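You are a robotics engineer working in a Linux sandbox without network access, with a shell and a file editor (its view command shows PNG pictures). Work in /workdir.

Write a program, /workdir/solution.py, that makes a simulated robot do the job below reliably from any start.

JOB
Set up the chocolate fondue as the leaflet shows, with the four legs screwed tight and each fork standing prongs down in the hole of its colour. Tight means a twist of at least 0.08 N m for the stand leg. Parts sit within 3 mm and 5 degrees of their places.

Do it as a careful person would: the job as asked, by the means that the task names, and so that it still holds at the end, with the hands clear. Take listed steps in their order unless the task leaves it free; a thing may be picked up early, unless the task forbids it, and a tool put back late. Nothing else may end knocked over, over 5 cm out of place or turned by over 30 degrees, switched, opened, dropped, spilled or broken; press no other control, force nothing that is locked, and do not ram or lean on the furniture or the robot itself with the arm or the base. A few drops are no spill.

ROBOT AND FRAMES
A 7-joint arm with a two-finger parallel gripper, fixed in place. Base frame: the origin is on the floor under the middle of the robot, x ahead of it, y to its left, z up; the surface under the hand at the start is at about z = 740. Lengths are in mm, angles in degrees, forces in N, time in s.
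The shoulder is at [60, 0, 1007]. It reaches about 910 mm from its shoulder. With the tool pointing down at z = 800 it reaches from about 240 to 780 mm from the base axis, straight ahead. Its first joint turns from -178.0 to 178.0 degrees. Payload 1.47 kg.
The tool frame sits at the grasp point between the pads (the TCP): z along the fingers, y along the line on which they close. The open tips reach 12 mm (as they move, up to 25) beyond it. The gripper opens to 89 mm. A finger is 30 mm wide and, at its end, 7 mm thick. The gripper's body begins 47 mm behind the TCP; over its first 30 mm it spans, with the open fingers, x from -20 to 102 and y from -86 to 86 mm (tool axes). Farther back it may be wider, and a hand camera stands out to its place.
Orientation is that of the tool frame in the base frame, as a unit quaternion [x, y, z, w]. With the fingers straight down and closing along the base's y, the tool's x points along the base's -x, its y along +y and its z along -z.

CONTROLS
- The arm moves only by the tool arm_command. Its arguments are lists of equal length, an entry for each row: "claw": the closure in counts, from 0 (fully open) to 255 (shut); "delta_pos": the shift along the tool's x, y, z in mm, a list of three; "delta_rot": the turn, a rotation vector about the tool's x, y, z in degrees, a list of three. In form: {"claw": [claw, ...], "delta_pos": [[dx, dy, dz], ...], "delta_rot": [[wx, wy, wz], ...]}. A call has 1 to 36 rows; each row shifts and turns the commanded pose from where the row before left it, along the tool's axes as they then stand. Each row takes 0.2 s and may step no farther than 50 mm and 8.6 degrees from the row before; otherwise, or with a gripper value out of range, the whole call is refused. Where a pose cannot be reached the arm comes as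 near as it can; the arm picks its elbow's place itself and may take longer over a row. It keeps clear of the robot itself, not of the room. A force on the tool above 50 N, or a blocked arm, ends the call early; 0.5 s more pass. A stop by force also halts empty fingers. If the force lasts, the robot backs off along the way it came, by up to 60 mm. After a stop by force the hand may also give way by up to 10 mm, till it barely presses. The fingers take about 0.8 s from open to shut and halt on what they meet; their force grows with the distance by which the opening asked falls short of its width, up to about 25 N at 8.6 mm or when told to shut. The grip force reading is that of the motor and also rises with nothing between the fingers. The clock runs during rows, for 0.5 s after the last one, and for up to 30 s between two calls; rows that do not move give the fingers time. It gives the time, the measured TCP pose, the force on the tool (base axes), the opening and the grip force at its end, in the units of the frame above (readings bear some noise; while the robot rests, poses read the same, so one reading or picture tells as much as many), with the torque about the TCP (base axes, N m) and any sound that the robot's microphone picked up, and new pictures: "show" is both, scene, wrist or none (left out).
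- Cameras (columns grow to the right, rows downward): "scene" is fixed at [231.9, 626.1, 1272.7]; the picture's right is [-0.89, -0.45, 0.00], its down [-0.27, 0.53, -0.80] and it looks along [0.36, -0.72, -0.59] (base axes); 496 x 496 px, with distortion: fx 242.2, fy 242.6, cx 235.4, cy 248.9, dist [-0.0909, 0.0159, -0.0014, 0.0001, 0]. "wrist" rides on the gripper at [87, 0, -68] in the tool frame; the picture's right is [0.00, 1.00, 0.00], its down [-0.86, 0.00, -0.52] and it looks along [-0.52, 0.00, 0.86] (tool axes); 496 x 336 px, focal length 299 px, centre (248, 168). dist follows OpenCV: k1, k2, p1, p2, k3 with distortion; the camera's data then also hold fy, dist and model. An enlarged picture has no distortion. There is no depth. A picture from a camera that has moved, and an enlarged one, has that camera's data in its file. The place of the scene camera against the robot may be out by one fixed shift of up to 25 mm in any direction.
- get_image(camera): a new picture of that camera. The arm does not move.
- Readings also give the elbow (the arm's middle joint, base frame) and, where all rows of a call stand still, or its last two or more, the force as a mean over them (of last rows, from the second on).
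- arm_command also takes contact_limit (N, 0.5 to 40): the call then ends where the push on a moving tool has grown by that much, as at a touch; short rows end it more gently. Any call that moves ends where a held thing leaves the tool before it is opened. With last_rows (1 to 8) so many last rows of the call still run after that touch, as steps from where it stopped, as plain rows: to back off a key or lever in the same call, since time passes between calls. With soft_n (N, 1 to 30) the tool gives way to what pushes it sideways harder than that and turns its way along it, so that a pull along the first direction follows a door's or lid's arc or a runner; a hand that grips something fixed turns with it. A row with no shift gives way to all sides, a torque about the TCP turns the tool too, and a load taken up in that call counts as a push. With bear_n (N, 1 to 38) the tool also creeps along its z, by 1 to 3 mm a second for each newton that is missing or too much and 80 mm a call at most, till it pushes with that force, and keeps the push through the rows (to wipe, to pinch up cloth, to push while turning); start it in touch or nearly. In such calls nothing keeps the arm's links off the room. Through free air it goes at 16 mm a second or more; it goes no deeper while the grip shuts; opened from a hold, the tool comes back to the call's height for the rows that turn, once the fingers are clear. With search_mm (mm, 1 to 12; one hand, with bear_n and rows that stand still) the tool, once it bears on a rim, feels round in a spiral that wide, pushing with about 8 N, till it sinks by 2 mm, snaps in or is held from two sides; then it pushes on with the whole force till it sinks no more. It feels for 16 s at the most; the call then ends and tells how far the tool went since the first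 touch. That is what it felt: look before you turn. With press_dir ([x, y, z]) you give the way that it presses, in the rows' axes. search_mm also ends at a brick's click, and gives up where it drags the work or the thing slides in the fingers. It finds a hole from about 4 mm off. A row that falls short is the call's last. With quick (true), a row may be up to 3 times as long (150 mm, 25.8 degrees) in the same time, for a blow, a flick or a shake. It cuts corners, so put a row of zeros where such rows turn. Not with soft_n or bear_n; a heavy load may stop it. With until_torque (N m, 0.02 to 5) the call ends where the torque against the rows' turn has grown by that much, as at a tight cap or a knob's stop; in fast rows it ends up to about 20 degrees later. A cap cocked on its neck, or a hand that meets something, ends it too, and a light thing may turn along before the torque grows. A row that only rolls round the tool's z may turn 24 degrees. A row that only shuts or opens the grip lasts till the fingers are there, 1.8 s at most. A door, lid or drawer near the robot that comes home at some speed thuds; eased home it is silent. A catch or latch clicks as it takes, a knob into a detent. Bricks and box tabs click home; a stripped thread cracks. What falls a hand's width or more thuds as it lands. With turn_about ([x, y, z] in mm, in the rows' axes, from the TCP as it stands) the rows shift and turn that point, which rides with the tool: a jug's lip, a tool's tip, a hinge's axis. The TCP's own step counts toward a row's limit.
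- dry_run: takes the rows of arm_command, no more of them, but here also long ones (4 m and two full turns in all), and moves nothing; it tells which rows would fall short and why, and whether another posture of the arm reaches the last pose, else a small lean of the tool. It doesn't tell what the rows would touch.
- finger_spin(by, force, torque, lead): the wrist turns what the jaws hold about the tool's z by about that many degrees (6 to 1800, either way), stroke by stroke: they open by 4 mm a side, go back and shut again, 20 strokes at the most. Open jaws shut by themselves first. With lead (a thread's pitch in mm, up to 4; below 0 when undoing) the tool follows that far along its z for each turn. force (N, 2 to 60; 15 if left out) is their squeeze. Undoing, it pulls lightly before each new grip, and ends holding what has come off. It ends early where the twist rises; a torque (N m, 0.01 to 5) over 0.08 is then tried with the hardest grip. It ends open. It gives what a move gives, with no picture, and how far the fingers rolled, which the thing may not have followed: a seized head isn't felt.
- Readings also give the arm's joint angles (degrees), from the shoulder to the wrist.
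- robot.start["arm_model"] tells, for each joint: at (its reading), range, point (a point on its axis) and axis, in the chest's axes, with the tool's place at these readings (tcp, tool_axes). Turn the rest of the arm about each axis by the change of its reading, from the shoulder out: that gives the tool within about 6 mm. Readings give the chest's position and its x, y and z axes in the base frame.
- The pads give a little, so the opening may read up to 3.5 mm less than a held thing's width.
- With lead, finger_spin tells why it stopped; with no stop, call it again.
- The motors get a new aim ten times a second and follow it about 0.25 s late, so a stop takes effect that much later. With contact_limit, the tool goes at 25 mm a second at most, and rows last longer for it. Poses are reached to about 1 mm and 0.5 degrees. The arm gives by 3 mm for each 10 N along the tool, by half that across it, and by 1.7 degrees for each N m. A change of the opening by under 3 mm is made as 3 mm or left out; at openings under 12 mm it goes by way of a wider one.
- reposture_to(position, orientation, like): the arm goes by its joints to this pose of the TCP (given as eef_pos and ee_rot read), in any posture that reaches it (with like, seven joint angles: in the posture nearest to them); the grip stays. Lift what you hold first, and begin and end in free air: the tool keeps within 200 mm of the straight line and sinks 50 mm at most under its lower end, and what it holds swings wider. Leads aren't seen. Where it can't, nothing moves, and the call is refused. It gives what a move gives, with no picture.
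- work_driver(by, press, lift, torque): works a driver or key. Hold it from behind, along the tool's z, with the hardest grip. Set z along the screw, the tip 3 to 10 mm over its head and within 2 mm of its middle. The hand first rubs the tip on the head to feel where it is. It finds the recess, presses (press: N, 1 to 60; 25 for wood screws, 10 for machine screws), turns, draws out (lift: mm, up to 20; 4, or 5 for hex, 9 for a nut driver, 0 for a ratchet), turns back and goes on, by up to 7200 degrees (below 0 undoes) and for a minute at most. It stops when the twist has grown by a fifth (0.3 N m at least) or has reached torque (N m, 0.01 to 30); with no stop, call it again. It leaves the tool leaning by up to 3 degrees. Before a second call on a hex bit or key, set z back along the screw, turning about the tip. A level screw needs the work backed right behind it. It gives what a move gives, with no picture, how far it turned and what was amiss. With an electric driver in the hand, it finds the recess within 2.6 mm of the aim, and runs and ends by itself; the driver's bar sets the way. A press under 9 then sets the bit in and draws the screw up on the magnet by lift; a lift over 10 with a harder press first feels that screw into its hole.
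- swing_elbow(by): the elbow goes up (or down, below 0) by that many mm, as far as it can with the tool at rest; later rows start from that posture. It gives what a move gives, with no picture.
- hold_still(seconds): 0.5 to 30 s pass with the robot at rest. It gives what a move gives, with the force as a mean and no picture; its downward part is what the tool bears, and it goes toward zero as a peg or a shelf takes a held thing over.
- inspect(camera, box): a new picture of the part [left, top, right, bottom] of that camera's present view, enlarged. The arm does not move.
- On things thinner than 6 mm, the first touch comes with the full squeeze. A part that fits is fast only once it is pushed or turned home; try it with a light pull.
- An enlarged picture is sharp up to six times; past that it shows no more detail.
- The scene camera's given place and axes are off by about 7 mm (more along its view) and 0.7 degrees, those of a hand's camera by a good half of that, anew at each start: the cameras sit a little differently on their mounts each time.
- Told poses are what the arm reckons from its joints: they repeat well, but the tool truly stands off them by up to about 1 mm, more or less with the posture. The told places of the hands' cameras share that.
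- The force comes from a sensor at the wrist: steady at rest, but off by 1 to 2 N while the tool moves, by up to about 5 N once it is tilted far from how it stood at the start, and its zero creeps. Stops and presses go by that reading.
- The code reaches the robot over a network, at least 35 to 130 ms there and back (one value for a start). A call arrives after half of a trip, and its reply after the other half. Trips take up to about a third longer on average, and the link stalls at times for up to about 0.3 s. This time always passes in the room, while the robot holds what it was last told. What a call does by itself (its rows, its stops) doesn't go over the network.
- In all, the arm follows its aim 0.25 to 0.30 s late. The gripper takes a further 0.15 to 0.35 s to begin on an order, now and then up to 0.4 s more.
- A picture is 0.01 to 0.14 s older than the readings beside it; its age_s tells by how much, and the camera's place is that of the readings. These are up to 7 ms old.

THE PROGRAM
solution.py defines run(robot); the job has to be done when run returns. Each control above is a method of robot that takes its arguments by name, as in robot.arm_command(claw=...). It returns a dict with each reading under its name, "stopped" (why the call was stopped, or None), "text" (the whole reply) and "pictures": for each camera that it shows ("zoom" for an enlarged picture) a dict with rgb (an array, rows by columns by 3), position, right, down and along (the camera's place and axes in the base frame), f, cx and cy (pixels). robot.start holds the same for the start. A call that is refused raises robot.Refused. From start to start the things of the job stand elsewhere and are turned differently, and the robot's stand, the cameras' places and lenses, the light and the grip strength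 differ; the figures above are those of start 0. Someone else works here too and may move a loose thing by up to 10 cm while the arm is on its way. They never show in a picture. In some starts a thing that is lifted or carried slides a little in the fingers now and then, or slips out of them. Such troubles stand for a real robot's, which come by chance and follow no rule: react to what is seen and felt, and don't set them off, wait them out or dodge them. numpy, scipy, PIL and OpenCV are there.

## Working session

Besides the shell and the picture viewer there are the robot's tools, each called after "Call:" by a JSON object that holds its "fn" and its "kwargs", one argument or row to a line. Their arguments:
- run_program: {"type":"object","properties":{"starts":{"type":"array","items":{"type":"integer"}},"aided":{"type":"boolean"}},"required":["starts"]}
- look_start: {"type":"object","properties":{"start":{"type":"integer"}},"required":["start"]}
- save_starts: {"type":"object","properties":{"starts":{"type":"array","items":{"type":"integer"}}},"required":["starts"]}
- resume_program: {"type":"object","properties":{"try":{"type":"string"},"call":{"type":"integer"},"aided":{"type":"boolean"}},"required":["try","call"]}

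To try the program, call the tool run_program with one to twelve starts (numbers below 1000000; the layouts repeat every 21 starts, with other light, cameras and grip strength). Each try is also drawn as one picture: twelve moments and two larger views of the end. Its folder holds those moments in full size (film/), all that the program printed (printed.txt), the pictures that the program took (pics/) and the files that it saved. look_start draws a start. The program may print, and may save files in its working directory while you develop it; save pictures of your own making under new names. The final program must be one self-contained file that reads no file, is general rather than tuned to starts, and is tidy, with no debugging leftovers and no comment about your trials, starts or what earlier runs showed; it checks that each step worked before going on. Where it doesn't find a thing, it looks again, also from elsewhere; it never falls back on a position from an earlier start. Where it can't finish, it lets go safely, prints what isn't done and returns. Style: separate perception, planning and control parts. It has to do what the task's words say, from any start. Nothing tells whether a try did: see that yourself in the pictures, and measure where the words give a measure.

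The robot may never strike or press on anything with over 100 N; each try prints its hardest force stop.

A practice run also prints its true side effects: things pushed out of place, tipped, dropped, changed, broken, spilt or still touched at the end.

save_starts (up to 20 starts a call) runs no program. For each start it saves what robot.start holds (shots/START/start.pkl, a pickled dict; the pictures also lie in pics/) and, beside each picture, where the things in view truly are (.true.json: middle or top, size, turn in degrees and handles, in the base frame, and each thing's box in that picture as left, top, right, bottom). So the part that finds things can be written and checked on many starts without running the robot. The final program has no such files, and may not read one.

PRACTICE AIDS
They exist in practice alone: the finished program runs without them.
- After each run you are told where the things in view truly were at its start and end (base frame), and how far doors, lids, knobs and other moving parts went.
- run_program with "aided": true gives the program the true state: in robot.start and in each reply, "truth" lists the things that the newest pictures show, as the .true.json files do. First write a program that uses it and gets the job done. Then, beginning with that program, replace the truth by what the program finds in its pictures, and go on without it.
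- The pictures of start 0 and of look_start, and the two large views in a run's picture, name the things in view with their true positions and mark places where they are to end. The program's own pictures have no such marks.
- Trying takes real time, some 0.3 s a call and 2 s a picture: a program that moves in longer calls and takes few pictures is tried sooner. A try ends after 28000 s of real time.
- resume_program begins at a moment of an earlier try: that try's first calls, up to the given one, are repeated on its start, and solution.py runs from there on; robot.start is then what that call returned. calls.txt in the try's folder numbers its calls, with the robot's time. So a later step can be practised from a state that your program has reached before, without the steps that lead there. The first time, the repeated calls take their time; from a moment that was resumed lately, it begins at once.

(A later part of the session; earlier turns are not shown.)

```bash
cd /workdir && cat src/25_board.py
```

```text
# ======================================================================================
# Perception: the board, the camera's calibration and the furniture
# ======================================================================================


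def board_outline():
    outline = Outline()
    hx, hy = BOARD_HALF
    for side in (1, -1):
        outline.line([-hx + 8, side * hy, BOARD_TOP - 1], [BLOCK_X[0] - 10, side * hy, BOARD_TOP - 1], 14)
    outline.line([-hx, -hy + 8, BOARD_TOP - 1], [-hx, hy - 8, BOARD_TOP - 1], 30)
    outline.line([hx, -50, BOARD_TOP - 1], [hx, 50, BOARD_TOP - 1], 10)
    outline.rim(BOARD_TOP - 0.5, 25.0, 24)
    for x, y in DISH_SEATS:
        outline.rim(BOARD_TOP - 0.5, 28.8, 20, shift(x, y))
    for x, y in HOLES:
        outline.rim(BLOCK_TOP, 11.0, 16, shift(x, y))
    return outline


def board_marks():
    """The board's sharpest edges: the rings round the holes, the stud tips and the middle seat."""
    outline = Outline().rim(BOARD_TOP - 0.3, 25.2, 48)
    for x, y in HOLES:
        outline.rim(BLOCK_TOP, 10.95, 28, shift(x, y)).rim(BLOCK_TOP, 6.0, 14, shift(x, y))
    for x, y in STUDS:
        outline.rim(STUD_TOP, 2.05, 8, shift(x, y))
    return outline


def board_signs():
    """The marks, and the dish seats: some of these show wherever a part is put on the board."""
    outline = board_marks()
    for x, y in DISH_SEATS:
        outline.rim(BOARD_TOP - 0.3, 28.6, 48, shift(x, y))
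    return outline


BOARD_OUTLINE, BOARD_MARKS, BOARD_SIGNS = board_outline(), board_marks(), board_signs()


def find_board(view):
    """The board's rough pose if this view shows it, else None."""
    found = scan(view, BOARD_OUTLINE, [], shift(z=TABLE), TABLE + BOARD_TOP, np.arange(0, 360, 3.0), 0.15, 2.5)[:4]
    found = [t @ turn(Z, half) for t in found for half in (0, 180)]
    found = [best_of([view], BOARD_OUTLINE, around(t, span(8, 2), span(8, 2), span(3, 1)), 2) for t in found]
    merits = [score([view], BOARD_OUTLINE, t, 2, least=0.8) for t in found]
    return found[np.argmax(merits)] if found and max(merits) > 0.3 else None


def calibrate(views, board):
    """The correction of the camera's told pose, and the board's pose, from views all round it."""
    singles = [best_of([v], BOARD_OUTLINE, around(board, span(12, 2), span(12, 2), span(2, 1)), 2) for v in views]
    singles = [fit([v], BOARD_OUTLINE, t, [3, 3, 5, 1, 1, 1], reaches=(4, 3, 2)) for v, t in zip(views, singles)]
    landmarks = np.array([[x, y, BLOCK_TOP] for x, y in HOLES] + [[x, y, BOARD_TOP] for x, y in DISH_SEATS])
    spread = np.array([4, 4, 4, 0.5, 0.5, 0.5, 10, 10, 1.5, 0, 0, 2])

    def seen_at(parameters, view):
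        return view.camera @ inverse(view.told @ nudge(parameters[:6])) @ board @ nudge(parameters[6:])

    def mismatch(scaled):
        misses = []
        for view, single in zip(views, singles):
            uv = view.project(apply(single, landmarks))
            miss = view.project(apply(seen_at(scaled * spread, view), landmarks)) - uv
            misses.append((miss * view.sees(uv)[:, None] * 300 / view.f).ravel())
        return np.concatenate(misses + [0.5 * scaled])

    rough = least_squares(mismatch, np.zeros(12), loss="soft_l1").x * spread
    return nudge(rough[:6]), board @ nudge(rough[6:])


def sharpen_calibration(views, mount, board):
    """The same, more exactly, from enlarged views of the board's marks."""
    def seen_at(parameters, view):
        return view.camera @ inverse(view.told @ mount @ nudge(parameters[:6])) @ board @ nudge(parameters[6:])

    fine = refine(views, BOARD_MARKS, seen_at, [2, 2, 2, 0.4, 0.4, 0.4, 2, 2, 1, 0, 0, 0.5], (2.5, 2, 1.5, 1, 0.8))
    return mount @ nudge(fine[:6]), board @ nudge(fine[6:])


def track_board(view, board):
    """The board's pose as a view from near by shows it; None if it is not there any more."""
    if BOARD_SIGNS.in_picture(board, view)[3].sum() < 50:
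        return board
    near = best_of([view], BOARD_SIGNS, around(board, span(5, 1), span(5, 1), span(1.5, 0.5)), 1.0)
    if score([view], BOARD_SIGNS, near, 1.0, least=0) < score([view], BOARD_SIGNS, board, 1.0, least=0) + 0.08:
        near = board
    near = fit([view], BOARD_SIGNS, near, [0.3, 0.3, 0, 0, 0, 0.03], reaches=(1.5, 1.0))
    return near if score([view], BOARD_SIGNS, near, 1.0, least=0) > 0.2 else None


def hole_colours(views, board):
    """The colour of the ring round each fork hole."""
    ring = 8.5 * direction(np.arange(0, 360, 20.0))
    return [np.median(np.vstack([v.colours(apply(board, ring + [x, y, BLOCK_TOP])) for v in views]), axis=0)
            for x, y in HOLES]


def tint(rgb):
    """A colour's hue as a unit vector, which shrinks to nothing for white: the same in any light."""
    red, green, blue = np.sqrt(rgb / max(np.max(rgb), 1))
    chroma = np.array([red - (green + blue) / 2, 0.866 * (green - blue)])
    return chroma / max(np.linalg.norm(chroma), 0.15)


def fork_for(hole, forks, colours):
    """Which of the forks belongs in this hole, given the colours of all holes; None if none does."""
    unlike = np.array([[np.linalg.norm(tint(fork.colour) - tint(colour)) for colour in colours] for fork in forks])
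    pairs = zip(*linear_sum_assignment(unlike.reshape(-1, len(colours)) ** 2))
    return next((forks[i] for i, j in pairs if j == hole and unlike[i, j] < 0.8), None)


@dataclass
class Fixture:
    """Something that stands beside the board and has to be kept clear of."""

    outline: Outline
    near: tuple             # where to look for it, in the board's frame
    boxes: list             # (pose, low corner, high corner) in its own frame


LEAN = turn(Y, 30)
LEAFLET = Fixture(
    Outline().line([0, -205, 4], [0, 205, 4], 30).line([5, 212, 13], [60, 212, 108], 10)
    .line([5, -212, 13], [60, -212, 108], 10),
    (120, 260), [(shift(), [0, -215, 0], [300, 215, 5]), (LEAN, [-2, -215, 0], [2, 215, 305])])
CARD_STAND = Fixture(
    Outline().line([0, -205, 3], [0, 205, 3], 30).line([5, 210, 3], [60, 210, 3], 8).line([5, -210, 3], [60, -210, 3], 8),
    (230, -170), [(shift(), [0, -215, 0], [200, 900, 5]), (shift(), [12, -215, 0], [22, 215, 270])])
TUBE_RACK = Fixture(
    Outline().line([5, 0, 30], [125, 0, 30], 14).line([0, 5, 30], [0, 120, 30], 10).line([130, 5, 30], [130, 120, 30], 10),
    (-140, 480), [(shift(), [-5, -5, 0], [135, 300, 36]), (shift(), [10, 15, 0], [130, 300, 165])])
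TABLE_EDGE = Fixture(
    Outline().line([0, -350, 0], [0, 350, 0], 40),
    (-320, 0), [(shift(), [-500, -900, -40], [0, 900, -30])])
FIXTURES = [LEAFLET, CARD_STAND, TUBE_RACK, TABLE_EDGE]

BOARD_BOXES = [(shift(), [-BOARD_HALF[0], -BOARD_HALF[1], 0], [*BOARD_HALF, BOARD_TOP]),
               (shift(), [BLOCK_X[0], BLOCK_Y[0], BOARD_TOP], [BLOCK_X[1], BLOCK_Y[1], BLOCK_TOP]),
               (shift(), [BLOCK_X[0], -BLOCK_Y[1], BOARD_TOP], [BLOCK_X[1], -BLOCK_Y[0], BLOCK_TOP])]
RACK_BOXES = [(shift(), [38, -28, 0], [160, 28, 9]), (shift(), [38, -28, 0], [48, 28, 27]),
              (shift(), [150, -28, 0], [160, 28, 27])]


def find_fixture(views, fixture, board):
    at = board @ shift(*fixture.near)
    for along, across, yaws, blur in ((span(50, 3), span(48, 8), span(4, 2), 4), (span(4, 1), span(30, 2), span(2, 1), 2)):
        dx, dy, yaw = grid(along, across, yaws)
        at = best_of(views, fixture.outline, at @ shift(dx, dy) @ turn(Z, yaw), blur)
    return at


# ======================================================================================
# Perception: the scene as it is known
# ======================================================================================


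def box_points(at, low, high):
    """Points on the top and the sides of a box; large boxes get fewer."""
    size = np.subtract(high, low)
    pitch = 4 if size.max() < 200 else 8 if size.max() < 800 else 200
    x, y, z = grid(*(np.linspace(a, b, int((b - a) / pitch) + 2) for a, b in zip(low, high)))
    outside = np.isin(x, (low[0], high[0])) | np.isin(y, (low[1], high[1])) | (z == high[2])
    return apply(at, np.column_stack([x, y, z])[outside])


@dataclass(eq=False)
class Part:
    kind: Kind
    at: np.ndarray
    colour: np.ndarray = None
    placed: bool = False
    moves: int = 0          # how often it was put down on the table to be taken anew
    keyed: bool = False     # whether it is known how a ring's sockets are turned

    @property
    def middle(self):
        return apply(self.at, self.kind.middle)

    @property
    def points(self):
        return apply(self.at, self.kind.surface)


def overlap(a, b):
    """Whether two parts would be in each other's way."""
    if np.linalg.norm(a.middle - b.middle) > 200:
        return False
    cores = [apply(p.at, np.outer(np.linspace(0.1, 0.9, 25) * p.kind.box[1, 2], Z))[:, :2] for p in (a, b)]
    radii = [min(p.kind.box[1, 1], 8 if p.kind is LEG else 99) for p in (a, b)]
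    return np.linalg.norm(cores[0][:, None] - cores[1], axis=-1).min() < sum(radii) - 3


def footprint(at, boxes):
    """What a fixed thing covers of the table: that is its first box."""
    return inverse(at), np.array(boxes[0][1:])[:, :2]


class Scene:
    """The board, the fixtures and the parts."""

    BOARD_POINTS = np.vstack([box_points(*box) for box in BOARD_BOXES])

    def __init__(self, board):
        self.board, self.hole_colours = board, None
        self.parts, self.footprints, self.racks, self.solid = [], [], [], np.zeros((0, 3))

    def add_boxes(self, at, boxes):
        self.solid = np.vstack([self.solid] + [box_points(at @ t, low, high) for t, low, high in boxes])
        (self.racks if boxes is RACK_BOXES else self.footprints).append(footprint(at, boxes))

    def add(self, part):
        self.parts.append(part)
        if part.kind is FORK and abs(part.middle[2] - TABLE - FORK_REST_HEIGHT) < 3:
            self.add_boxes(shift(*part.at[:2, 3], TABLE) @ turn(Z, heading(part.at[:3, 2])), RACK_BOXES)

    def move_board(self, board):
        for part in self.parts:
            if part.placed:
                part.at = board @ inverse(self.board) @ part.at
        self.board = board

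    def is_open(self, point, margin, racks=True):
        """Whether this point lies over the bare table, this far from its edge and all fixed things."""
        for back, (low, high) in [footprint(self.board, BOARD_BOXES)] + self.footprints + (self.racks if racks else []):
            local = apply(back, point)[:2]
            if np.all((local > low - margin) & (local < high + margin)):
                return False
        return True

    def has_room_for(self, part, shares=(0.2, 0.7)):
        """Whether a loose part can lie so, judging by the points at these shares of its length."""
        spots = apply(part.at, np.outer(shares, part.kind.box[1, 2] * Z))
        racked = part.kind is FORK and spots[0, 2] > TABLE + FORK_REST_HEIGHT - 3
        return (np.linalg.norm((part.middle - SHOULDER)[:2]) < 930 and all(self.is_open(s, 14, not racked) for s in spots)
                and not any(overlap(part, other) for other in self.parts))

    def obstacles(self, without=None):
        return np.vstack([self.solid, apply(self.board, self.BOARD_POINTS)]
                         + [p.points for p in self.parts if p is not without])

    def lacks(self, kind):
        return kind.count - sum(p.kind is kind for p in self.parts)

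    def loose(self, kind):
        return [p for p in self.parts if p.kind is kind and not p.placed]


def find_parts(views, kind, scene, least=0.15):
    """(likeness, part) for further parts of this kind that the views show on the table, the surest first."""
    found = []
    for view, rest in itertools.product(views, kind.rests):
        starts = scan(view, rest.cue or kind.outline, rest.patches or kind.patches, rest.pose,
                      TABLE + rest.height, rest.yaws, 0.12)
        for start in [at for at in starts if scene.has_room_for(Part(kind, at), [0.7])][:3 + 2 * kind.count]:
            at = first_guess([view], kind, start)
            if merit([view], kind, at, 1.2) > 0.6 * least:
                at = settle([view], kind, at, 1.5)
                sureness = vouched(views, kind, at) if kind is FORK else likeness([view], kind, at)
                found.append((sureness * (1 if rest is kind.rests[0] else 0.75), Part(kind, at, colour_of(view, kind, at))))
    kept = []
    for sureness, part in sorted(found, key=lambda pair: -pair[0]):
        if sureness > least and scene.has_room_for(part) and not any(overlap(part, other) for _, other in kept):
            kept.append((sureness, part))
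    return kept
```

```bash
cd /workdir && cat src/22_parts.py src/30_kin.py
```

```text
# ======================================================================================
# Perception: what the parts look like
# ======================================================================================


def revolve(profile, at=np.eye(4), pitch=3.5):
    """Points on the surface swept by a line of (radius, height) pairs turning about z."""
    points = []
    for (r0, z0), (r1, z1) in zip(profile, profile[1:]):
        for share in np.linspace(0, 1, int(np.hypot(r1 - r0, z1 - z0) / pitch) + 2):
            radius, count = r0 + share * (r1 - r0), int(2 * np.pi * max(r0, r1) / pitch) + 4
            points.append(radius * direction(np.arange(count) * 360 / count) + Z * (z0 + share * (z1 - z0)))
    return apply(at, np.vstack(points))


def circle(radius, height):
    return radius * direction(np.arange(0, 360, 20.0)) + Z * height


def strip(heights, offsets=(0,)):
    """Points along a rod's axis, and to either side of it as it lies."""
    height, offset = grid(heights, offsets)
    return np.outer(height, Z) + np.outer(offset, Y)


def is_orange(rgb):
    return (rgb[..., 0] > 1.5 * rgb[..., 1] + 3) & (rgb[..., 0] > 1.8 * rgb[..., 2] + 3)


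def is_yellowish(rgb):
    return (rgb[..., 1] > 1.25 * rgb[..., 2] + 5) & (rgb[..., 0] > 0.95 * rgb[..., 1]) & (rgb[..., 0] < 1.9 * rgb[..., 1])


def is_plain(rgb):
    return np.ptp(rgb, axis=-1) < 0.25 * rgb.max(-1) + 10


def is_white(rgb):
    return is_plain(rgb) & (rgb.mean(-1) > 110)


def is_dark(rgb):
    return is_plain(rgb) & (rgb.mean(-1) < 120)


def is_vivid(rgb):
    return np.ptp(rgb, axis=-1) > 0.35 * rgb.max(-1) + 10


def is_dyed(rgb):
    return is_vivid(rgb) | (rgb.min(-1) > 115)


def is_not(test):
    return lambda rgb: ~test(rgb)


@dataclass
class Rest:
    """A way in which a part can rest, and how to scan for it."""

    pose: np.ndarray
    height: float           # of its clearest edges
    yaws: tuple = (0,)
    cue: Outline = None     # what to scan for, if not the part's outline and patches
    patches: list = None


@dataclass(eq=False)
class Kind:
    """What parts of one kind have in common."""

    name: str
    count: int
    surface: np.ndarray     # points on it
    outline: Outline
    patches: list           # (points on it, test of their colour)
    rests: list
    bright: tuple = None    # points on it that are much brighter than other points on it
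    sure: float = 0.5       # the likeness in a wide view that needs no closer look

    def __post_init__(self):
        self.box = np.array([self.surface.min(0), self.surface.max(0)])
        self.middle = self.box.mean(0)


def lying(height, slope):
    """The pose of a rod that lies along x with its origin at this height."""
    return shift(z=TABLE + height) @ turn(Y, 90 - slope)


STANDING = shift(z=TABLE)
ANY_TURN = np.arange(0, 360, 5.0)
POT_HANDLE = shift(52, 0, 44) @ turn(Y, 85)
HANDLE_PATCH = [(strip(np.arange(104, 168, 4), (-2.5, 2.5)), is_dyed)]
HANDLE_CUE = Outline().sides((102, 168), 6.0, 16)
IN_RACK = lying(FORK_REST_HEIGHT, 0)

LEG = Kind(
    "leg", 4, revolve([(11.2, 0), (11.2, 9), (8, 13.4), (8, 70), (3.3, 70), (3.3, 79.5)]),
    Outline().sides((1.5, 8), 11.25, 5).sides((9.7, 12.7), (10.7, 8.35), 3).sides((16, 68), 7.82, 10)
    .sides((71.5, 76.5), 3.35, 4).end(79.4, 2.3, True, 5).end(0, 11.25, False, 9).end(70.2, 7.82, True, 9),
    [(strip(np.arange(3, 68, 4), (-3, 3)), is_dark)],
    [Rest(lying(11.7, -3), 10, ANY_TURN), Rest(STANDING, 5, cue=Outline().rim(5, 11.5), patches=[(circle(9, 5), is_dark)])],
    bright=(strip([72.5, 74.5, 76.5], (-1.8, 0, 1.8)), strip([50, 56, 62, 66], (-4, 0, 4))), sure=1.0)
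HOLDER = Kind(
    "tea light holder", 1, revolve([(23.5, 0), (23.5, 15.6), (19.5, 15.6)]),
    Outline().rim(15.6, 23.47).rim(15.6, 20.7).sides((2, 14), 23.5, 2).end(0, 23.3, False),
    [(circle(21.5, 16), is_yellowish), (circle(8, 12), is_yellowish)],
    [Rest(STANDING, 16)])
TEA_LIGHT = Kind(
    "tea light", 1, revolve([(19.2, 0), (19.2, 18), (0, 18)]),
    Outline().rim(18, 19.2, 48),
    [(circle(12, 16), is_white), (circle(5, 16), is_white)],
    [Rest(STANDING, 18)])
RING = Kind(
    "ring", 1, np.vstack([revolve([(68, 9.5), (68, 13.5), (44, 13.5)]), revolve([(56, 0), (57, 0)])]),
    Outline().rim(13.7, 68.2, 72).rim(12.9, 43.25, 48),
    [(circle(56, 13.5), is_dark)],
    [Rest(STANDING, 13.5)])
POT = Kind(
    "pot", 1, np.vstack([revolve([(38, 0), (53, 18), (52.4, 62), (48.8, 62), (48.8, 20), (35, 5)]),
                         revolve([(9, 0), (11, 62), (0, 66)], POT_HANDLE)]),
    Outline().rim(61.2, 52.35, 48).rim(61.2, 48.85, 48).sides((8, 58), (9.0, 11.5), 16, POT_HANDLE),
    [(circle(50.6, 62), is_not(is_plain)), (circle(25, 55), is_not(is_orange)),
     (apply(POT_HANDLE, strip(np.arange(10, 60, 5), (-4, 4))), is_orange)],
    [Rest(STANDING, 62, cue=Outline().rim(62, 52.4, 48).rim(62, 48.85, 48), patches=[(circle(25, 55), is_not(is_orange))])])
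LID = Kind(
    "lid", 1, revolve([(47, 0), (53.3, 7), (53.3, 9), (8, 20), (13.1, 28), (13.1, 36), (9, 40), (0, 40)]),
    Outline().rim(7.4, 53.35, 72).rim(40.1, 9.05, 18).end(28, 13.1, False, 9, angles=(0, 180)),
    [(circle(40, 12), is_orange), (circle(25, 16), is_orange)],
    [Rest(STANDING, 7)])
DISH = Kind(
    "dish", 4, revolve([(27.7, 0), (27.7, 32), (24.2, 32), (24.2, 4)]),
    Outline().rim(32, 27.75, 48).rim(32, 25.3, 24),
    [(circle(26, 32), is_white), (circle(10, 28), is_plain)],
    [Rest(STANDING, 32)])
FORK = Kind(
    "fork", 6, revolve([(3.5, 0), (3.5, 20), (2, 25), (2, 100), (6, 100), (6, 170)]),
    Outline().sides((105, 160), 6.0, 16).sides((28, 96), 1.6, 10).sides((3, 17), 3.3, 4)
    .end(99.7, 4.6, False, 7).end(169.3, 3.6, True, 7).sides((163, 168), (5.7, 4.0), 3),
    HANDLE_PATCH + [(strip([103, 105], (-2.5, 2.5)), is_dyed), (strip([165, 167], (-2, 2)), is_dyed),
                    (strip(np.arange(25, 96, 4), (-5, 0, 5)), is_not(is_vivid))],
    [Rest(IN_RACK, FORK_REST_HEIGHT, ANY_TURN[:36], HANDLE_CUE, HANDLE_PATCH),
     Rest(lying(1, 2.2), 6, ANY_TURN[:36], HANDLE_CUE, HANDLE_PATCH)],
    bright=(strip(np.arange(104, 150, 5), (-3, 3)), strip(np.arange(104, 150, 5), (-11, 11))), sure=0.45)
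KINDS = [POT, LID, RING, DISH, HOLDER, TEA_LIGHT, FORK, LEG]


def merit(views, kind, poses, blur):
    """The score of a part's outline at these poses, marked down where its colours are wrong."""
    result = score(views, kind.outline, poses, blur)
    for points, test in kind.patches:
        pixels = [v.project(apply(poses, points)) for v in views]
        seen = [v.sees(uv) for v, uv in zip(views, pixels)]
        right = sum((test(sample(v.rgb, uv)) & s).sum(-1) for v, uv, s in zip(views, pixels, seen))
        result = result * np.clip((right + 0.5) / (0.7 * sum(s.sum(-1) for s in seen) + 0.5), 0.1, 1)
    if kind.bright:
        light, dark = (np.mean([sample(v.tone, v.project(apply(poses, p))) for v in views], axis=0) for p in kind.bright)
        result = result * np.clip(0.3 + 1.2 * (light - dark.mean(-2, keepdims=True)).max(-1), 0.3, 1).mean(-1)
    return result


def showing(views, outline, at, least=0.6):
    """Those of the views that show most of the outline."""
    return [v for v in views if outline.in_picture(at, v)[3].mean() >= least]


def likeness(views, kind, at, blur=0.8):
    """How sure it is, from 0 to 1, that the views show a part of this kind at this pose."""
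    views = showing(views, kind.outline, at)
    return float(merit(views, kind, at, blur)) if views else 0.0


def upright(at):
    return at[2, 2] > 0.9


def pivot_of(kind, at):
    """The middle of what a part is best known by."""
    return np.zeros(3) if upright(at) else 135 * Z if kind is FORK else kind.middle


def first_guess(views, kind, start):
    """The pose near a scan's hit that also tells which way the part points."""
    if not upright(start):
        poses = around(start, span(16, 2), span(2, 2), [-2, 2, 178, 182], pivot_of(kind, start))
    elif kind is POT:
        poses = around(start, [0], [0], np.arange(0, 360, 1.5))
    else:
        poses = around(start, span(3, 1.5), span(3, 1.5))
    return poses[np.argmax(merit(views, kind, poses, 1.5))]


def nearby(kind, start, limit, step):
    """Poses within limit of start in which a part can rest: shifted and turned on its support only."""
    turns = not upright(start) or kind is POT
    return around(start, span(limit + step * turns, step), span(limit, step), span(turns * (step + limit / 2), step),
                  pivot_of(kind, start))


def settle(views, kind, start, limit):
    """The pose of a part that rests within limit of start."""
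    poses = nearby(kind, start, limit, 1.5)
    at = poses[np.argmax(merit(views, kind, poses, 1.2))]
    return best_of(views, kind.outline, nearby(kind, at, 1, 0.5), 0.5)


def pinpoint(views, kind, start, limit):
    """The same to a fraction of a pixel, by the outline alone, and how well that matches."""
    poses = nearby(kind, start, limit, 1.5)
    best = poses[np.argsort(-score(views, kind.outline, poses, 1.2))[:4]]
    at = best_of(views, kind.outline, np.concatenate([nearby(kind, t, 1, 0.5) for t in best]), 0.6)
    fine = fit(views, kind.outline, at, [0.5, 0.5, 0, 0, 0, 0.5 * (not upright(at) or kind is POT)], reaches=(0.8, 0.6))
    matches = score(views, kind.outline, np.array([at, fine]), 0.6)
    return (fine, matches[1]) if matches[1] > matches[0] - 0.03 else (at, matches[0])


def vouched(views, kind, at):
    """The mean likeness of a part in all views that show it: they agree only at its true height."""
    sure = [likeness([v], kind, settle([v], kind, at, 1.5)) for v in showing(views, kind.outline, at, 0.7)]
    return sum(sure) / (len(sure) + 0.2)


def colour_of(view, kind, at):
    colours = view.colours(apply(at, kind.patches[0][0]))
    return np.median(colours, axis=0) if len(colours) else np.zeros(3)


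def socket_outline():
    """The four sockets under the ring, as far as they show from a low angle."""
    outline = Outline()
    for x, y in STUDS:
        outline.sides((0.7, 8), 7.5, 6, shift(x, y)).end(0, 7.5, False, 13, shift(x, y), (10, 170))
    return outline


SOCKETS = socket_outline()


def ring_turn(views, at):
    """The ring's pose with its sockets where the views show them, and how sure that is."""
    def match(poses, blur):
        total = count = 0
        for view in views:
            uv, normals, scale, seen = SOCKETS.in_picture(poses, view)
            points = SOCKETS.edges(poses, view.eye)[0]
            radii = [np.linalg.norm((points + (view.eye - points) * ((at[2, 3] + height - points[..., 2:])
                                                                     / (view.eye[2] - points[..., 2:])))[..., :2] - at[:2, 3], axis=-1)
                     for height in (9, 13.5)]
            seen = seen & ((np.minimum(*radii) > 69) | (np.maximum(*radii) < 42.5))
            values = sample(view.field(blur / np.median(scale)), uv)
            total, count = total + np.sum(dot(values, doubled(normals)) * seen, -1), count + seen.sum(-1)
        return total / np.maximum(count, 20 * len(views))

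    poses = at @ turn(Z, np.arange(0, 90, 0.5))
    poses = poses[np.argmax(match(poses, 1.0))] @ turn(Z, span(1.5, 0.1))
    matches = match(poses, 0.5)
    return poses[np.argmax(matches)], matches.max()


def as_gripped(view, kind, at):
    """The pose of a part that the fingers have closed on, and which still rests on its support."""
    poses = around(at, span(3, 0.75), span(3, 0.75))
    near = poses[np.argmax(score([view], kind.outline, poses, 1.0, least=0.3) * (1 - 0.03 * distance(poses, at)))]
    return fit([view], kind.outline, near, [1, 1, 0, 0, 0, 0.5 * (not upright(at))], reaches=(1.5, 1, 0.7))


def in_hand(view, kind, at):
    """The pose of a held part that was at this one, and may have slid or swung between the pads since.

    Its distance from the camera shows only faintly, so it is taken to have crept straight down
    unless the picture clearly says otherwise.
    """
    def match(poses, blur):
        return score([view], kind.outline, poses, blur, least=0.3)

    def best(downs, acrosses, swings, spread):
        down, across, swing = grid(downs, acrosses, swings)
        poses = pads @ shift(down, across) @ turn(Z, swing) @ inverse(pads) @ at
        doubt = 0.006 * np.abs(down) + 0.02 * np.abs(across) + 0.008 * np.abs(swing)
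        return fit([view], kind.outline, poses[np.argmax(match(poses, 1.2) * (1 - doubt))], spread, pads, (2, 1.5, 1, 0.7))

    pads, rod = frame(view.tool[:3, 1], -Z, apply(view.tool, 15 * Z)), kind in (LEG, FORK)
    crept = best(np.arange(-1, 4.1, 1), [0], [0], [1, 0, 1, 0, 0.3 * rod, 0])
    slid = best(np.arange(-6, 18.1, 1.5), span(9, 1.5), span(16, 2), [1, 0.1, 0.5, 0, 0.3 * rod, 1])
    return slid if match(slid, 0.8) > 1.2 * match(crept, 0.8) + 0.05 else crept


FORK_IN_HOLE = (Outline().sides((105, 160), 6.0, 16).sides((68, 96), 1.6, 6).end(99.7, 4.6, False, 7)
                .end(169.3, 3.6, True, 7).sides((163, 168), (5.7, 4.0), 3))


def on_seat(views, kind, at):
    """The pose of a part that was put down at this one, which it may have missed, and how sure that is."""
    if kind is FORK:
        x, y, z = grid(span(6, 0.5), span(6, 0.5), span(6, 2))
        outline, poses, spread = FORK_IN_HOLE, at @ shift(z=z) @ turn(X, x) @ turn(Y, y), [0.3, 0.3, 1, 1, 1, 0]
    else:
        outline, poses, spread = kind.outline, shift(*grid(span(5, 1), span(5, 1), span(8, 1))) @ at, [1, 1, 1, 1, 1, kind is POT]
    found = fit(views, outline, best_of(views, outline, poses, 1.0), spread, reaches=(2, 1.2, 0.8))
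    return found, float(score(views, outline, found, 0.8))


# ======================================================================================
# Planning: the arm's kinematics
# ======================================================================================

SHOULDER = np.array([60.0, 0.0, 1007.0])
UPPER_ARM, FOREARM, HAND = np.array([[52.5, 0, 293.0], [-77.5, 0, 342.5], [-76.0, 0, 246.8]])
JOINT_LIMITS = np.array([[-175, 175], [-116, 118], [-175, 175], [29, 181], [-175, 175], [-95, 178], [-175, 175]])
STRAIGHT_ELBOW = np.degrees(np.arctan2(*UPPER_ARM[::2]) - np.arctan2(*FOREARM[::2]))
FULL_STRETCH = np.linalg.norm(UPPER_ARM) + np.linalg.norm(FOREARM)
FLANGE = np.diag([-1.0, -1.0, 1.0])


def about(axis, angle):
    """Rotation matrices about y (axis 1) or z (axis 2)."""
    c, s = np.cos(np.radians(angle)), np.sin(np.radians(angle))
    i, j = (axis + 1) % 3, (axis + 2) % 3
    matrix = np.zeros(np.shape(angle) + (3, 3))
    matrix[..., axis, axis], matrix[..., i, i], matrix[..., j, j], matrix[..., j, i], matrix[..., i, j] = 1, c, c, s, -s
    return matrix


def chain(joints):
    """The tool's pose, and a point on each joint's axis and its direction."""
    frames, rotation = [], np.eye(3)
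    for i, angle in enumerate(joints):
        rotation = rotation @ about(2 - i % 2, angle)
        frames.append(rotation)
    elbow = SHOULDER + frames[2] @ UPPER_ARM
    wrist = elbow + frames[3] @ FOREARM
    tcp = wrist + frames[5] @ HAND
    points = np.array([SHOULDER, SHOULDER, SHOULDER, elbow, wrist, wrist, tcp])
    return pose(frames[6] @ FLANGE, tcp), points, np.array([f[:, 2 - i % 2] for i, f in enumerate(frames)])


def postures(tool):
    """The joint angles that put the tool at this pose, for each angle of the last joint."""
    q7 = np.arange(-174, 175, 3.0)
    r6 = tool[:3, :3] @ FLANGE @ about(2, -q7)
    reach = tool[:3, 3] - r6 @ HAND - SHOULDER
    upper, fore = np.linalg.norm(UPPER_ARM), np.linalg.norm(FOREARM)
    cosine = (dot(reach, reach) - upper ** 2 - fore ** 2) / (2 * upper * fore)
    ok = np.abs(cosine) < 1
    q7, r6, reach = q7[ok], r6[ok], unit(reach[ok])
    q4 = STRAIGHT_ELBOW + np.degrees(np.arccos(cosine[ok]))
    reach3 = unit(UPPER_ARM + about(1, q4) @ FOREARM)
    normal3 = np.cross(Y, reach3)
    along = dot(r6[:, :, 1], reach)
    across = r6[:, :, 1] - along[:, None] * reach
    slope = np.tan(np.radians(q4) - np.arctan2(reach3[:, 0], reach3[:, 2]))
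    share = -along / (np.linalg.norm(across, axis=1) * slope + 1e-9)
    rest = np.sqrt(np.maximum(1 - share ** 2, 0))
    found = []
    for side in (1, -1):
        normal = share[:, None] * unit(across) + side * rest[:, None] * np.cross(reach, unit(across))
        r3 = (np.stack([reach, normal, np.cross(reach, normal)], -1)
              @ np.stack([reach3, normal3, np.cross(reach3, normal3)], -2))
        wrist = np.swapaxes(r3 @ about(1, q4), 1, 2) @ r6
        q5, q6 = np.arctan2(-wrist[:, 0, 1], wrist[:, 1, 1]), np.arctan2(-wrist[:, 2, 0], wrist[:, 2, 2])
        for s in (1, -1):
            q1, q3 = np.arctan2(s * r3[:, 1, 2], s * r3[:, 0, 2]), np.arctan2(s * r3[:, 2, 1], -s * r3[:, 2, 0])
            q2 = s * np.arccos(np.clip(r3[:, 2, 2], -1, 1))
            found.append(np.column_stack([*np.degrees([q1, q2, q3]), q4, *np.degrees([q5, q6]), q7])[np.abs(share) <= 1])
    found = np.vstack(found)
    return found[slack(found).min(-1) > 0]


def slack(joints):
    """How far each joint is from the nearer end of its range."""
    return np.minimum(joints - JOINT_LIMITS[:, 0], JOINT_LIMITS[:, 1] - joints)


def strain(joints):
    """How awkward a posture is: the elbow out of the upright plane, or joints near their ends."""
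    ends = np.maximum(0, np.array([30, 20, 30, 14, 30, 35, 30]) - slack(joints)).sum(-1)
    return 0.5 * np.abs(joints[..., 2]) + 0.25 * np.abs(joints[..., 4]) + 0.05 * np.abs(joints[..., 6]) + 2 * ends


def easiest_posture(tool):
    found = postures(tool)
    return found[np.argmin(strain(found))] if len(found) else None


def track(joints, poses):
    """The joint angles by which the arm follows these poses; None if it can't."""
    path, weights = [], np.array([1, 1, 1, 200, 200, 200.0])
    for target in poses:
        for _ in range(8):
            tool, points, axes = chain(joints)
            miss = weights * np.r_[target[:3, 3] - tool[:3, 3], np.radians(rotation_vector(target @ inverse(tool)))]
            if np.linalg.norm(miss) < 1.0:
                break
            jacobian = weights[:, None] * np.vstack([np.cross(axes, tool[:3, 3] - points).T, axes.T])
            joints = joints + np.degrees(jacobian.T @ np.linalg.solve(jacobian @ jacobian.T + 25 * np.eye(6), miss))
        else:
            return None
        if slack(joints).min() < 0:
            return None
        path.append(joints)
    return path
```

```bash
cd /workdir && cat src/35_plan.py src/37_grasp.py
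```

```text
# ======================================================================================
# Planning: clearance and routes
# ======================================================================================

DOWN = turn(X, 180)     # the tool pointing down, its camera toward +x
CLEARANCE = 12.0        # kept by a travelling hand and its load
LOOSE_TOP = 80.0        # the height of the tallest loose part
ALOFT = 1100.0          # a height at which the arm may change its posture freely
NO_LOAD = np.zeros((0, 2, 3))
ROBOT_BASE = revolve([(80, 0), (80, 350), (0, 350)], shift(*SHOULDER[:2], TABLE), 25)


def hand_boxes(opening):
    """The fingers as they are, and the rest of the hand with some room round it."""
    return np.concatenate([finger_boxes(opening), BODY_BOXES + [[-3], [3]]])


def load_boxes(kind, hold):
    """A held part as a few boxes in the tool frame."""
    points = apply(inverse(hold), kind.surface)
    pieces = np.array_split(points[np.argsort(points[:, np.argmax(np.ptp(points, axis=0))])], 5)
    return np.array([[piece.min(0) - 1, piece.max(0) + 1] for piece in pieces])


def gap(points, tool, boxes, most=20.0):
    """How near boxes that ride with the tool come to these points; most if they are farther off."""
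    def beyond(local, low, high):
        return np.maximum(low[:, None] - local, local - high[:, None])

    back, least = inverse(tool), most
    local = back[:3, :3] @ points.T + back[:3, 3:]
    local = local.compress(beyond(local, boxes[:, 0].min(0), boxes[:, 1].max(0)).max(0) < most, 1)
    for low, high in boxes if local.size else ():
        outside = beyond(local, low, high)
        outside = outside.compress(outside.max(0) < least, 1)
        if outside.size:
            least = min(least, (np.linalg.norm(np.maximum(outside, 0), axis=0) + np.minimum(outside.max(0), 0)).min())
    return least


def lowest(tool, boxes):
    """The height of the boxes' lowest corner above the table."""
    return apply(tool, corners(boxes).reshape(-1, 3))[:, 2].min() - TABLE


def arm_is_clear(points, joints):
    """Whether the forearm and the wrist keep away from the table and from these points."""
    tool, origins, _ = chain(joints)
    spine = [origins[3], origins[4], apply(tool, -HAND[2] * Z), apply(tool, -190 * Z)]
    balls = np.vstack([np.linspace(a, b, count) for a, b, count in zip(spine, spine[1:], (6, 3, 3))]
                      + [apply(tool, [-260 * Z])])
    near = points[points[:, 2] > balls[:, 2].min() - 70]
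    return balls[:, 2].min() > TABLE + 70 and not np.any(np.linalg.norm(near[:, None] - balls, axis=-1) < 68)


def backed(tool, length):
    return tool @ shift(z=-length)


def sweeps(start, goal):
    """Ways from start to goal on an arc round the robot, with the tool turning one way or the other."""
    quaternion = Rotation.from_matrix((goal @ inverse(start))[:3, :3]).as_quat()
    twist = wrap(2 * np.degrees(np.arctan2(quaternion[2], quaternion[3])))
    swing = rotation_vector(turn(Z, -twist) @ goal @ inverse(start))
    a, b = start[:3, 3] - SHOULDER, goal[:3, 3] - SHOULDER
    arc = wrap(heading(b) - heading(a))
    for yaw in sorted((twist - 360, twist, twist + 360), key=lambda angle: abs(angle - arc))[:2]:
        length = np.linalg.norm(b - a) * (1 + abs(arc) / 800)
        count = int(max(length / 30, np.hypot(yaw, np.linalg.norm(swing)) / 7)) + 1
        share = np.linspace(0, 1, count + 1)[1:]
        radius = np.interp(share, [0, 1], [np.hypot(*a[:2]), np.hypot(*b[:2])])
        position = radius[:, None] * direction(heading(a) + share * arc) + np.outer(a[2] + share * (b[2] - a[2]), Z)
        rotation = turn(Z, share * yaw) @ turn(unit(swing), share * np.linalg.norm(swing)) @ start
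        yield list(pose(rotation[:, :3, :3], position + SHOULDER))


def find_route(start, joints, goal, points, hand, load=NO_LOAD):
    """The lowest clear way (up, across, down) and the posture at its end; None if there is none.

    A load is carried low. An empty hand passes over whatever may stand loose on the table.
    """
    boxes, solid = np.concatenate([hand, load]), np.vstack([points, ROBOT_BASE])
    floor = CLEARANCE if len(load) else LOOSE_TOP + CLEARANCE

    def is_free(tool):
        return lowest(tool, boxes) > floor and gap(solid, tool, boxes, CLEARANCE) >= CLEARANCE

    def way_up(tool, height):
        """Straight up, or slanting toward the robot where that is blocked or out of reach."""
        rise = max(height - tool[2, 3], 0)
        off = shift(z=min(rise, 15)) @ tool
        for slope in (0, 0.3, 0.7, 1.2):
            high = shift(*max(rise - 15, 0) * (Z - slope * direction(bearing_of(tool[:3, 3])))) @ off
            way = steps(off, high, 20, 7)
            if (is_free(high) and np.any(postures(high)[:, 3] > STRAIGHT_ELBOW + 14)
                    and all(gap(points, t, boxes if slope else hand, 2) > 0.5 for t in [off] + way)):
                return ([off] + way if rise else []) + [high]
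        return None

    for height in min(start[2, 3], goal[2, 3]) + np.array([0, 20, 40, 70, 100, 140, 190, 250, 320]):
        up, down = way_up(start, height), way_up(goal, height)
        for across in sweeps(up[-1], down[-1]) if up and down else []:
            if all(map(is_free, across)):
                route = up + across + down[::-1] + [goal]
                path = track(joints, route)
                if path and all(arm_is_clear(points[::7], q) for q in path[::-3]):
                    return route, path[-1]
    return None


def find_escape(start, joints, points, boxes):
    """A way in small steps to the free air over the table, and the posture there; None if there is none."""
    solid = np.vstack([points, ROBOT_BASE])

    def remaining(tool):
        return max(ALOFT - tool[2, 3], 0) + max(abs(np.hypot(*(tool[:3, 3] - SHOULDER)[:2]) - 470) - 70, 0)

    def room_at(tool):
        return min(lowest(tool, boxes), gap(solid, tool, boxes, 2 * CLEARANCE))

    def moves(tool):
        inward = -direction(bearing_of(tool[:3, 3]))
        for way in (Z, inward, Z + inward, Z - inward, -tool[:3, 2], np.cross(Z, inward), np.cross(inward, Z)):
            yield shift(*20 * unit(way)) @ tool
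        if angle_between(tool[:3, 2], -Z) > 7:
            yield tool @ turn(unit(np.cross(Z, -tool[2, :3])), 7)

    queue, seen, order = [(0, 0, [start], joints, room_at(start))], set(), itertools.count(1)
    while queue and len(seen) < 4000:
        _, _, way, joints, room = heapq.heappop(queue)
        if remaining(way[-1]) == 0:
            return way, joints
        for tool in moves(way[-1]):
            key = (*np.round(tool[:3, 3] / 10), *np.round(tool[:3, 2] * 10))
            more = room_at(tool)
            path = key not in seen and more >= min(room - 0.2, CLEARANCE) and track(joints, [tool])
            if path and arm_is_clear(points[::7], path[0]):
                seen.add(key)
                rank = remaining(tool) + 0.5 * strain(path[0]) + 2 * len(way) - more
                heapq.heappush(queue, (rank, next(order), way + [tool], path[0], more))
    return None


def looking_at(point, range_, bearing, slant, roll=0.0):
    """The tool's pose for a camera that looks at point, toward the bearing and this far off plumb."""
    camera = turn(Z, bearing) @ turn(Y, -slant) @ turn(Z, roll) @ frame(-Z, -Y)
    return pose(position=point) @ camera @ shift(z=-range_) @ inverse(CAMERA_IN_TOOL)


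def bearing_of(point):
    return heading(point - SHOULDER)


def overhead(point, range_, points, yaw=None, least_slant=0):
    """An easy pose, well clear of the points, from which the camera looks down at a point.

    The picture's top is toward yaw, or else away from the robot.
    """
    bearing = bearing_of(point)
    options = []
    for slant, farther in itertools.product((0, 8, -8, 16, -16, 24, -24, 32, -32, 42), (0, 50, 100)):
        tool = looking_at(point, range_ + farther, bearing, slant, 0 if yaw is None else wrap(yaw - bearing))
        joints = easiest_posture(tool)
        if joints is not None and abs(slant) >= least_slant and gap(points, tool, hand_boxes(FULL_OPENING), 25) >= 25:
            options.append((strain(joints) + 2 * abs(slant) + max(0, 25 - joints[5]) + farther, slant, tool))
    if not options:
        raise Trouble("a view is out of reach")
    return min(options, key=lambda option: option[:2])[2]


# ======================================================================================
# Planning: grasps and transfers
# ======================================================================================

APPROACH = 70.0         # how far from a part the hand stops to look at it
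ANY_SPIN = np.arange(0, 360, 15.0)
LEANS = (0, 8, -8, 16, -16, 25, -25, 35, -35)


@dataclass(eq=False)
class Grasp:
    hold: np.ndarray        # the tool's pose in the part's frame
    width: float            # of the part between the pads
    opening: float          # with which the fingers come
    cost: float
    skew: np.ndarray = field(default_factory=pose)      # how the closing fingers turn the part

    def entry(self, at):
        return at @ self.skew @ self.hold


def grasps_from_above(width, room, tip_height, bite, radius=0.0, leans=LEANS, cost=0.0):
    """Grasps on an upright part, across its middle or, with a radius, on its wall.

    The pads cover `bite` of it, and their lowest corner stays at tip_height.
    """
    for yaw, lean, flip in itertools.product(ANY_SPIN, leans, (0, 180) if radius else (0,)):
        sine, cosine = abs(np.sin(np.radians(lean))), np.cos(np.radians(lean))
        centre = turn(Z, yaw) @ shift(0, radius, tip_height + bite) @ turn(Z, flip) @ turn(Y, lean) @ DOWN
        beyond = (bite - 15 * sine) / cosine
        if beyond > 3:
            yield Grasp(backed(centre, tip_depth(width) - beyond), width, width + room, cost + 1.5 * abs(lean))


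def grasps_on_rod(part, width, ways, best_height, cost=0.0):
    """Grasps on a rod that lies, where it is this wide.

    Each way gives the height on the rod, how the tool leans along it, how it is rolled about it
    and how skew it comes to it.
    """
    axis = np.outer(span(40, 0.5), Z)
    wider = part.kind.surface[np.abs(part.kind.surface[:, 1]) > width / 2 + 0.5]

    def on_pads(tips, points):
        local = apply(inverse(tips), points)
        return points[(np.abs(local[:, 0]) < 15) & (local[:, 2] < 0)]

    for (height, lean, roll, skew), flip in itertools.product(ways, (0, 180)):
        below = min(apply(part.at, height * Z)[2] - TABLE - 1.6, 11)
        opening = width + 12 + 0.6 * abs(skew)
        turned = pose(about(2, roll) @ about(1, 90 + lean) @ about(2, flip))
        corner = 15 * abs(turned[0, 0]) + (opening / 2 + 7) * abs(turned[0, 1])
        tips = turned @ shift(z=(below - corner) / turned[0, 2])
        cover = tips[0, 3] / np.cos(np.radians(roll)) + 15 * abs(np.sin(np.radians(lean)))
        if cover > 2.5:
            tips = shift(z=height - on_pads(tips, axis)[:, 2].mean()) @ tips
            if not len(on_pads(tips, wider)):
                more = abs(roll) + 3 * abs(skew) + 10 * max(6 - cover, 0) + 0.5 * abs(height - best_height)
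                yield Grasp(backed(tips, tip_depth(width)), width, opening, cost + more,
                            shift(z=height) @ turn(X, skew) @ shift(z=-height))


def odd_grasps(part):
    """Many more grasps on a leg or a fork that lies where the usual ones can't be made."""
    width, heights = (16, (20, 66)) if part.kind is LEG else (12, (112, 158))
    ways = np.random.default_rng(0).uniform([heights[0], -60, -18, -45], [heights[1], 60, 18, 45], (12000, 4))
    return [] if upright(part.at) else [*grasps_on_rod(part, width, ways, np.mean(heights))]


def grasps_for(part):
    kind, ways = part.kind, itertools.product
    if kind is FORK:
        return [*grasps_on_rod(part, 12, ways([125], span(48, 6), span(30, 7.5), [0]), 125)]
    if kind is LEG and not upright(part.at):
        return [*grasps_on_rod(part, 16, ways([55, 63, 34], span(50, 10), span(12, 6), [0]), 55),
                *grasps_on_rod(part, 16, ways([50, 62, 38], span(50, 10), span(8, 8), (-35, -20, 20, 35)), 50),
                *grasps_on_rod(part, 22.4, ways([5], span(56, 8), span(8, 8), [0]), 5, cost=90)]
    if kind is LEG:
        return [*grasps_from_above(16, 14, 47, 22, leans=(0, 15, -15, 30, -30, 45, -45))]
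    if kind is HOLDER:
        return [*grasps_from_above(47, 14, 8, 7.6)]
    if kind is TEA_LIGHT:
        return [*grasps_from_above(38.4, 14, 11.5, 6.5)]
    if kind is RING:
        return [*grasps_from_above(27, 14, 3, 10.5, 54.5)]
    if kind is POT:
        return [*grasps_from_above(8, 16, 34, 28, 49.5)]
    if kind is LID:
        return [*grasps_from_above(26, 16, 25, 16)]
    return [*grasps_from_above(55.4, 14, 15, 17), *grasps_from_above(8, 14, 15, 17, 23.7, cost=15)]


def spun(at, spins=ANY_SPIN):
    """The poses that a part has when it is turned about its own axis."""
    return list(at @ turn(Z, np.asarray(spins, float)))


def free_spots(scene, part, count=3):
    """Roomy places on the table within easy reach, for putting a part down."""
    points = scene.obstacles(without=part)[::5, :2]
    radius, bearing = grid(np.arange(340, 640, 20.0), bearing_of(scene.board[:3, 3]) + span(66, 3))
    spots = radius[:, None] * direction(bearing) + SHOULDER * [1, 1, 0]
    room = cKDTree(points).query(spots[:, :2])[0]
    cost = 0.25 * np.abs(radius - 480) + 0.05 * np.linalg.norm(spots[:, :2] - part.middle[:2], axis=1) - np.minimum(room, 100)
    chosen = []
    for spot in spots[np.argsort(cost)]:
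        on_mat = apply(inverse(scene.board), spot)[1] > MAT_END + 60
        if on_mat and scene.is_open(spot, 45) and all(np.linalg.norm(spot - other) > 70 for other in chosen):
            chosen.append(spot)
            if len(chosen) == count:
                break
    return chosen


def resting_places(scene, part, rest, headings=(0,)):
    """Poses in which the part rests on the table in this way, turned by these angles from the robot's bearing."""
    points = cKDTree(scene.obstacles(without=part))
    centred = shift(*-apply(rest, part.kind.middle)[:2]) @ rest
    places = [shift(*spot) @ turn(Z, bearing_of(spot) + angle) @ centred
              for spot in free_spots(scene, part, 5) for angle in headings]
    rooms = [points.query(apply(at, part.kind.surface[::7]), distance_upper_bound=40)[0].min() for at in places]
    ends = [apply(at, np.outer(part.kind.box[:, 2], Z)) for at in places]
    return [at for at, room, both in zip(places, rooms, ends) if room > 15 and all(scene.is_open(e, 25) for e in both)]


@dataclass
class Transfer:
    grasp: Grasp
    posture: np.ndarray     # of the arm as it comes to the part
    target: np.ndarray      # the part's pose at the end
    cost: float


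class Planner:
    """Chooses how to take one part and how to put it down."""

    def __init__(self, scene, part):
        self.part, self.points = part, scene.obstacles(without=part)
        self.tree, self.stances = cKDTree(self.points), {}

    def stance(self, tool, opening, rise):
        """The cost and posture of a tool that comes down by rise and leaves along its axis."""
        key = (*np.round(tool[:3].ravel(), 2), opening, rise)
        if key not in self.stances:
            self.stances[key] = self.rate(tool, opening, rise)
        return self.stances[key]

    def rate(self, tool, opening, rise):
        boxes = hand_boxes(opening)
        found = postures(tool) if lowest(tool, boxes) > 0.8 else []
        if not len(found):
            return np.inf, None
        near = self.points[self.tree.query_ball_point(backed(tool, 90)[:3, 3], 220)]
        ways = ([backed(tool, length) for length in np.linspace(0, APPROACH, 4)]
                + [shift(z=height) @ tool for height in np.arange(rise, 0, -25)])
        room = 10.0
        for way in ways:
            room = gap(near, way, boxes, room)
            if room < 1.2 or lowest(way, boxes) < 0.8:
                return np.inf, None
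        for joints in found[np.argsort(strain(found))][:60:6]:
            if arm_is_clear(self.points[::7], joints):
                wrist = chain(joints)[1][4] - SHOULDER
                stretch = max(np.linalg.norm(wrist + way[:3, 3] - tool[:3, 3]) for way in ways) - FULL_STRETCH
                return (strain(joints) + 0.6 * (10 - room) ** 2 + 2 * max(25 - lowest(tool, BODY_BOXES), 0)
                        + 2 * max(stretch + 20, 0)), joints
        return np.inf, None

    def picks(self, grasps):
        """(cost, grasp, posture) for the grasps that can be made, the best first."""
        own, found, best = self.part.points, [], np.inf
        for grasp in sorted(grasps, key=lambda g: g.cost):
            if grasp.cost > best + 60:
                break
            tool = grasp.entry(self.part.at)
            cost, joints = self.stance(tool, grasp.opening, 0)
            if joints is not None and gap(own, tool, hand_boxes(grasp.opening), 3) > 2:
                found.append((cost + grasp.cost, grasp, joints))
                best = min(best, found[-1][0])
        return sorted(found, key=lambda pick: pick[0])

    def placings(self, grasp, start, targets, rise):
        """(cost, target) for the targets at which a part that is held so can be put down."""
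        for target in targets:
            tips = lowest(target @ grasp.hold, finger_boxes(grasp.width))
            target = shift(z=np.clip(1 - tips, 0, 8 * (not upright(target)))) @ target
            tool = target @ grasp.hold
            arc = turn(Z, bearing_of(tool[:3, 3]) - bearing_of(start[:3, 3]))
            cost = self.stance(tool, grasp.width + RELEASE, rise)[0]
            if cost < np.inf:
                cost += 0.15 * np.linalg.norm(rotation_vector(inverse(arc @ start) @ tool))
                yield cost + 60 * (self.part.kind is LEG and not upright(target)), target

    def carry(self, grasp, start, joints, target, rise):
        """The route that brings the held part to `rise` above the target, and the worst strain from there on.

        None if there is no route, or if the arm can't go on down and away from its end.
        """
        tool = target @ grasp.hold
        route = find_route(start, joints, shift(z=rise) @ tool, self.points, hand_boxes(grasp.width),
                           load_boxes(self.part.kind, grasp.hold))
        path = route and track(route[1], steps(shift(z=rise + 0.1) @ tool, tool, 20, 7)
                               + steps(tool, backed(tool, APPROACH), 20, 7))
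        if path and all(arm_is_clear(self.points[::7], q) for q in path):
            return route[0], strain(np.array(path)).max()
        return None

    def transfer(self, grasps, targets, rise, limit=np.inf):
        """The best way to move the part to one of the targets; None if there is none within the limit of cost."""
        options, bound, best = [], limit, None
        for cost, grasp, joints in self.picks(grasps):
            if cost > bound or len(options) > 600:
                break
            for more, target in self.placings(grasp, grasp.entry(self.part.at), targets, rise):
                options.append(Transfer(grasp, joints, target, cost + more))
                bound = min(bound, cost + more + 40)
        for plan in sorted(options, key=lambda option: option.cost)[:40]:
            if plan.cost >= (best.cost if best else limit):
                break
            start = plan.grasp.entry(self.part.at)
            reached = track(plan.posture, steps(start, backed(start, APPROACH), 20, 7))
            carried = reached and self.carry(plan.grasp, start, plan.posture, plan.target, rise)
            if carried:
                plan = replace(plan, posture=reached[-1], cost=plan.cost + 0.5 * max(carried[1] - 60, 0))
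                best = plan if best is None or plan.cost < best.cost else best
        return best


def low_views(scene, part):
    """Poses of the tool from which the camera sees under a part's rim, from different sides, the easiest first."""
    planner, options = Planner(scene, part), []
    for offset, slant, roll in itertools.product(span(120, 20), (62, 55), (180, 0)):
        tool = looking_at(part.middle, 270, bearing_of(part.middle) + offset, slant, roll)
        cost = planner.stance(tool, FULL_OPENING, 0)[0]
        sight = np.linspace(part.middle, apply(tool, CAMERA_IN_TOOL[:3, 3]), 12)[3:]
        if cost < np.inf and lowest(tool, hand_boxes(FULL_OPENING)) > 40:
            options.append((cost + 62 - slant + max(35 - planner.tree.query(sight)[0].min(), 0), offset, tool))
    chosen = []
    for _, offset, tool in sorted(options, key=lambda option: option[0]):
        if all(abs(offset - other) > 30 for other, _ in chosen):
            chosen.append((offset, tool))
    return [tool for _, tool in chosen]
```

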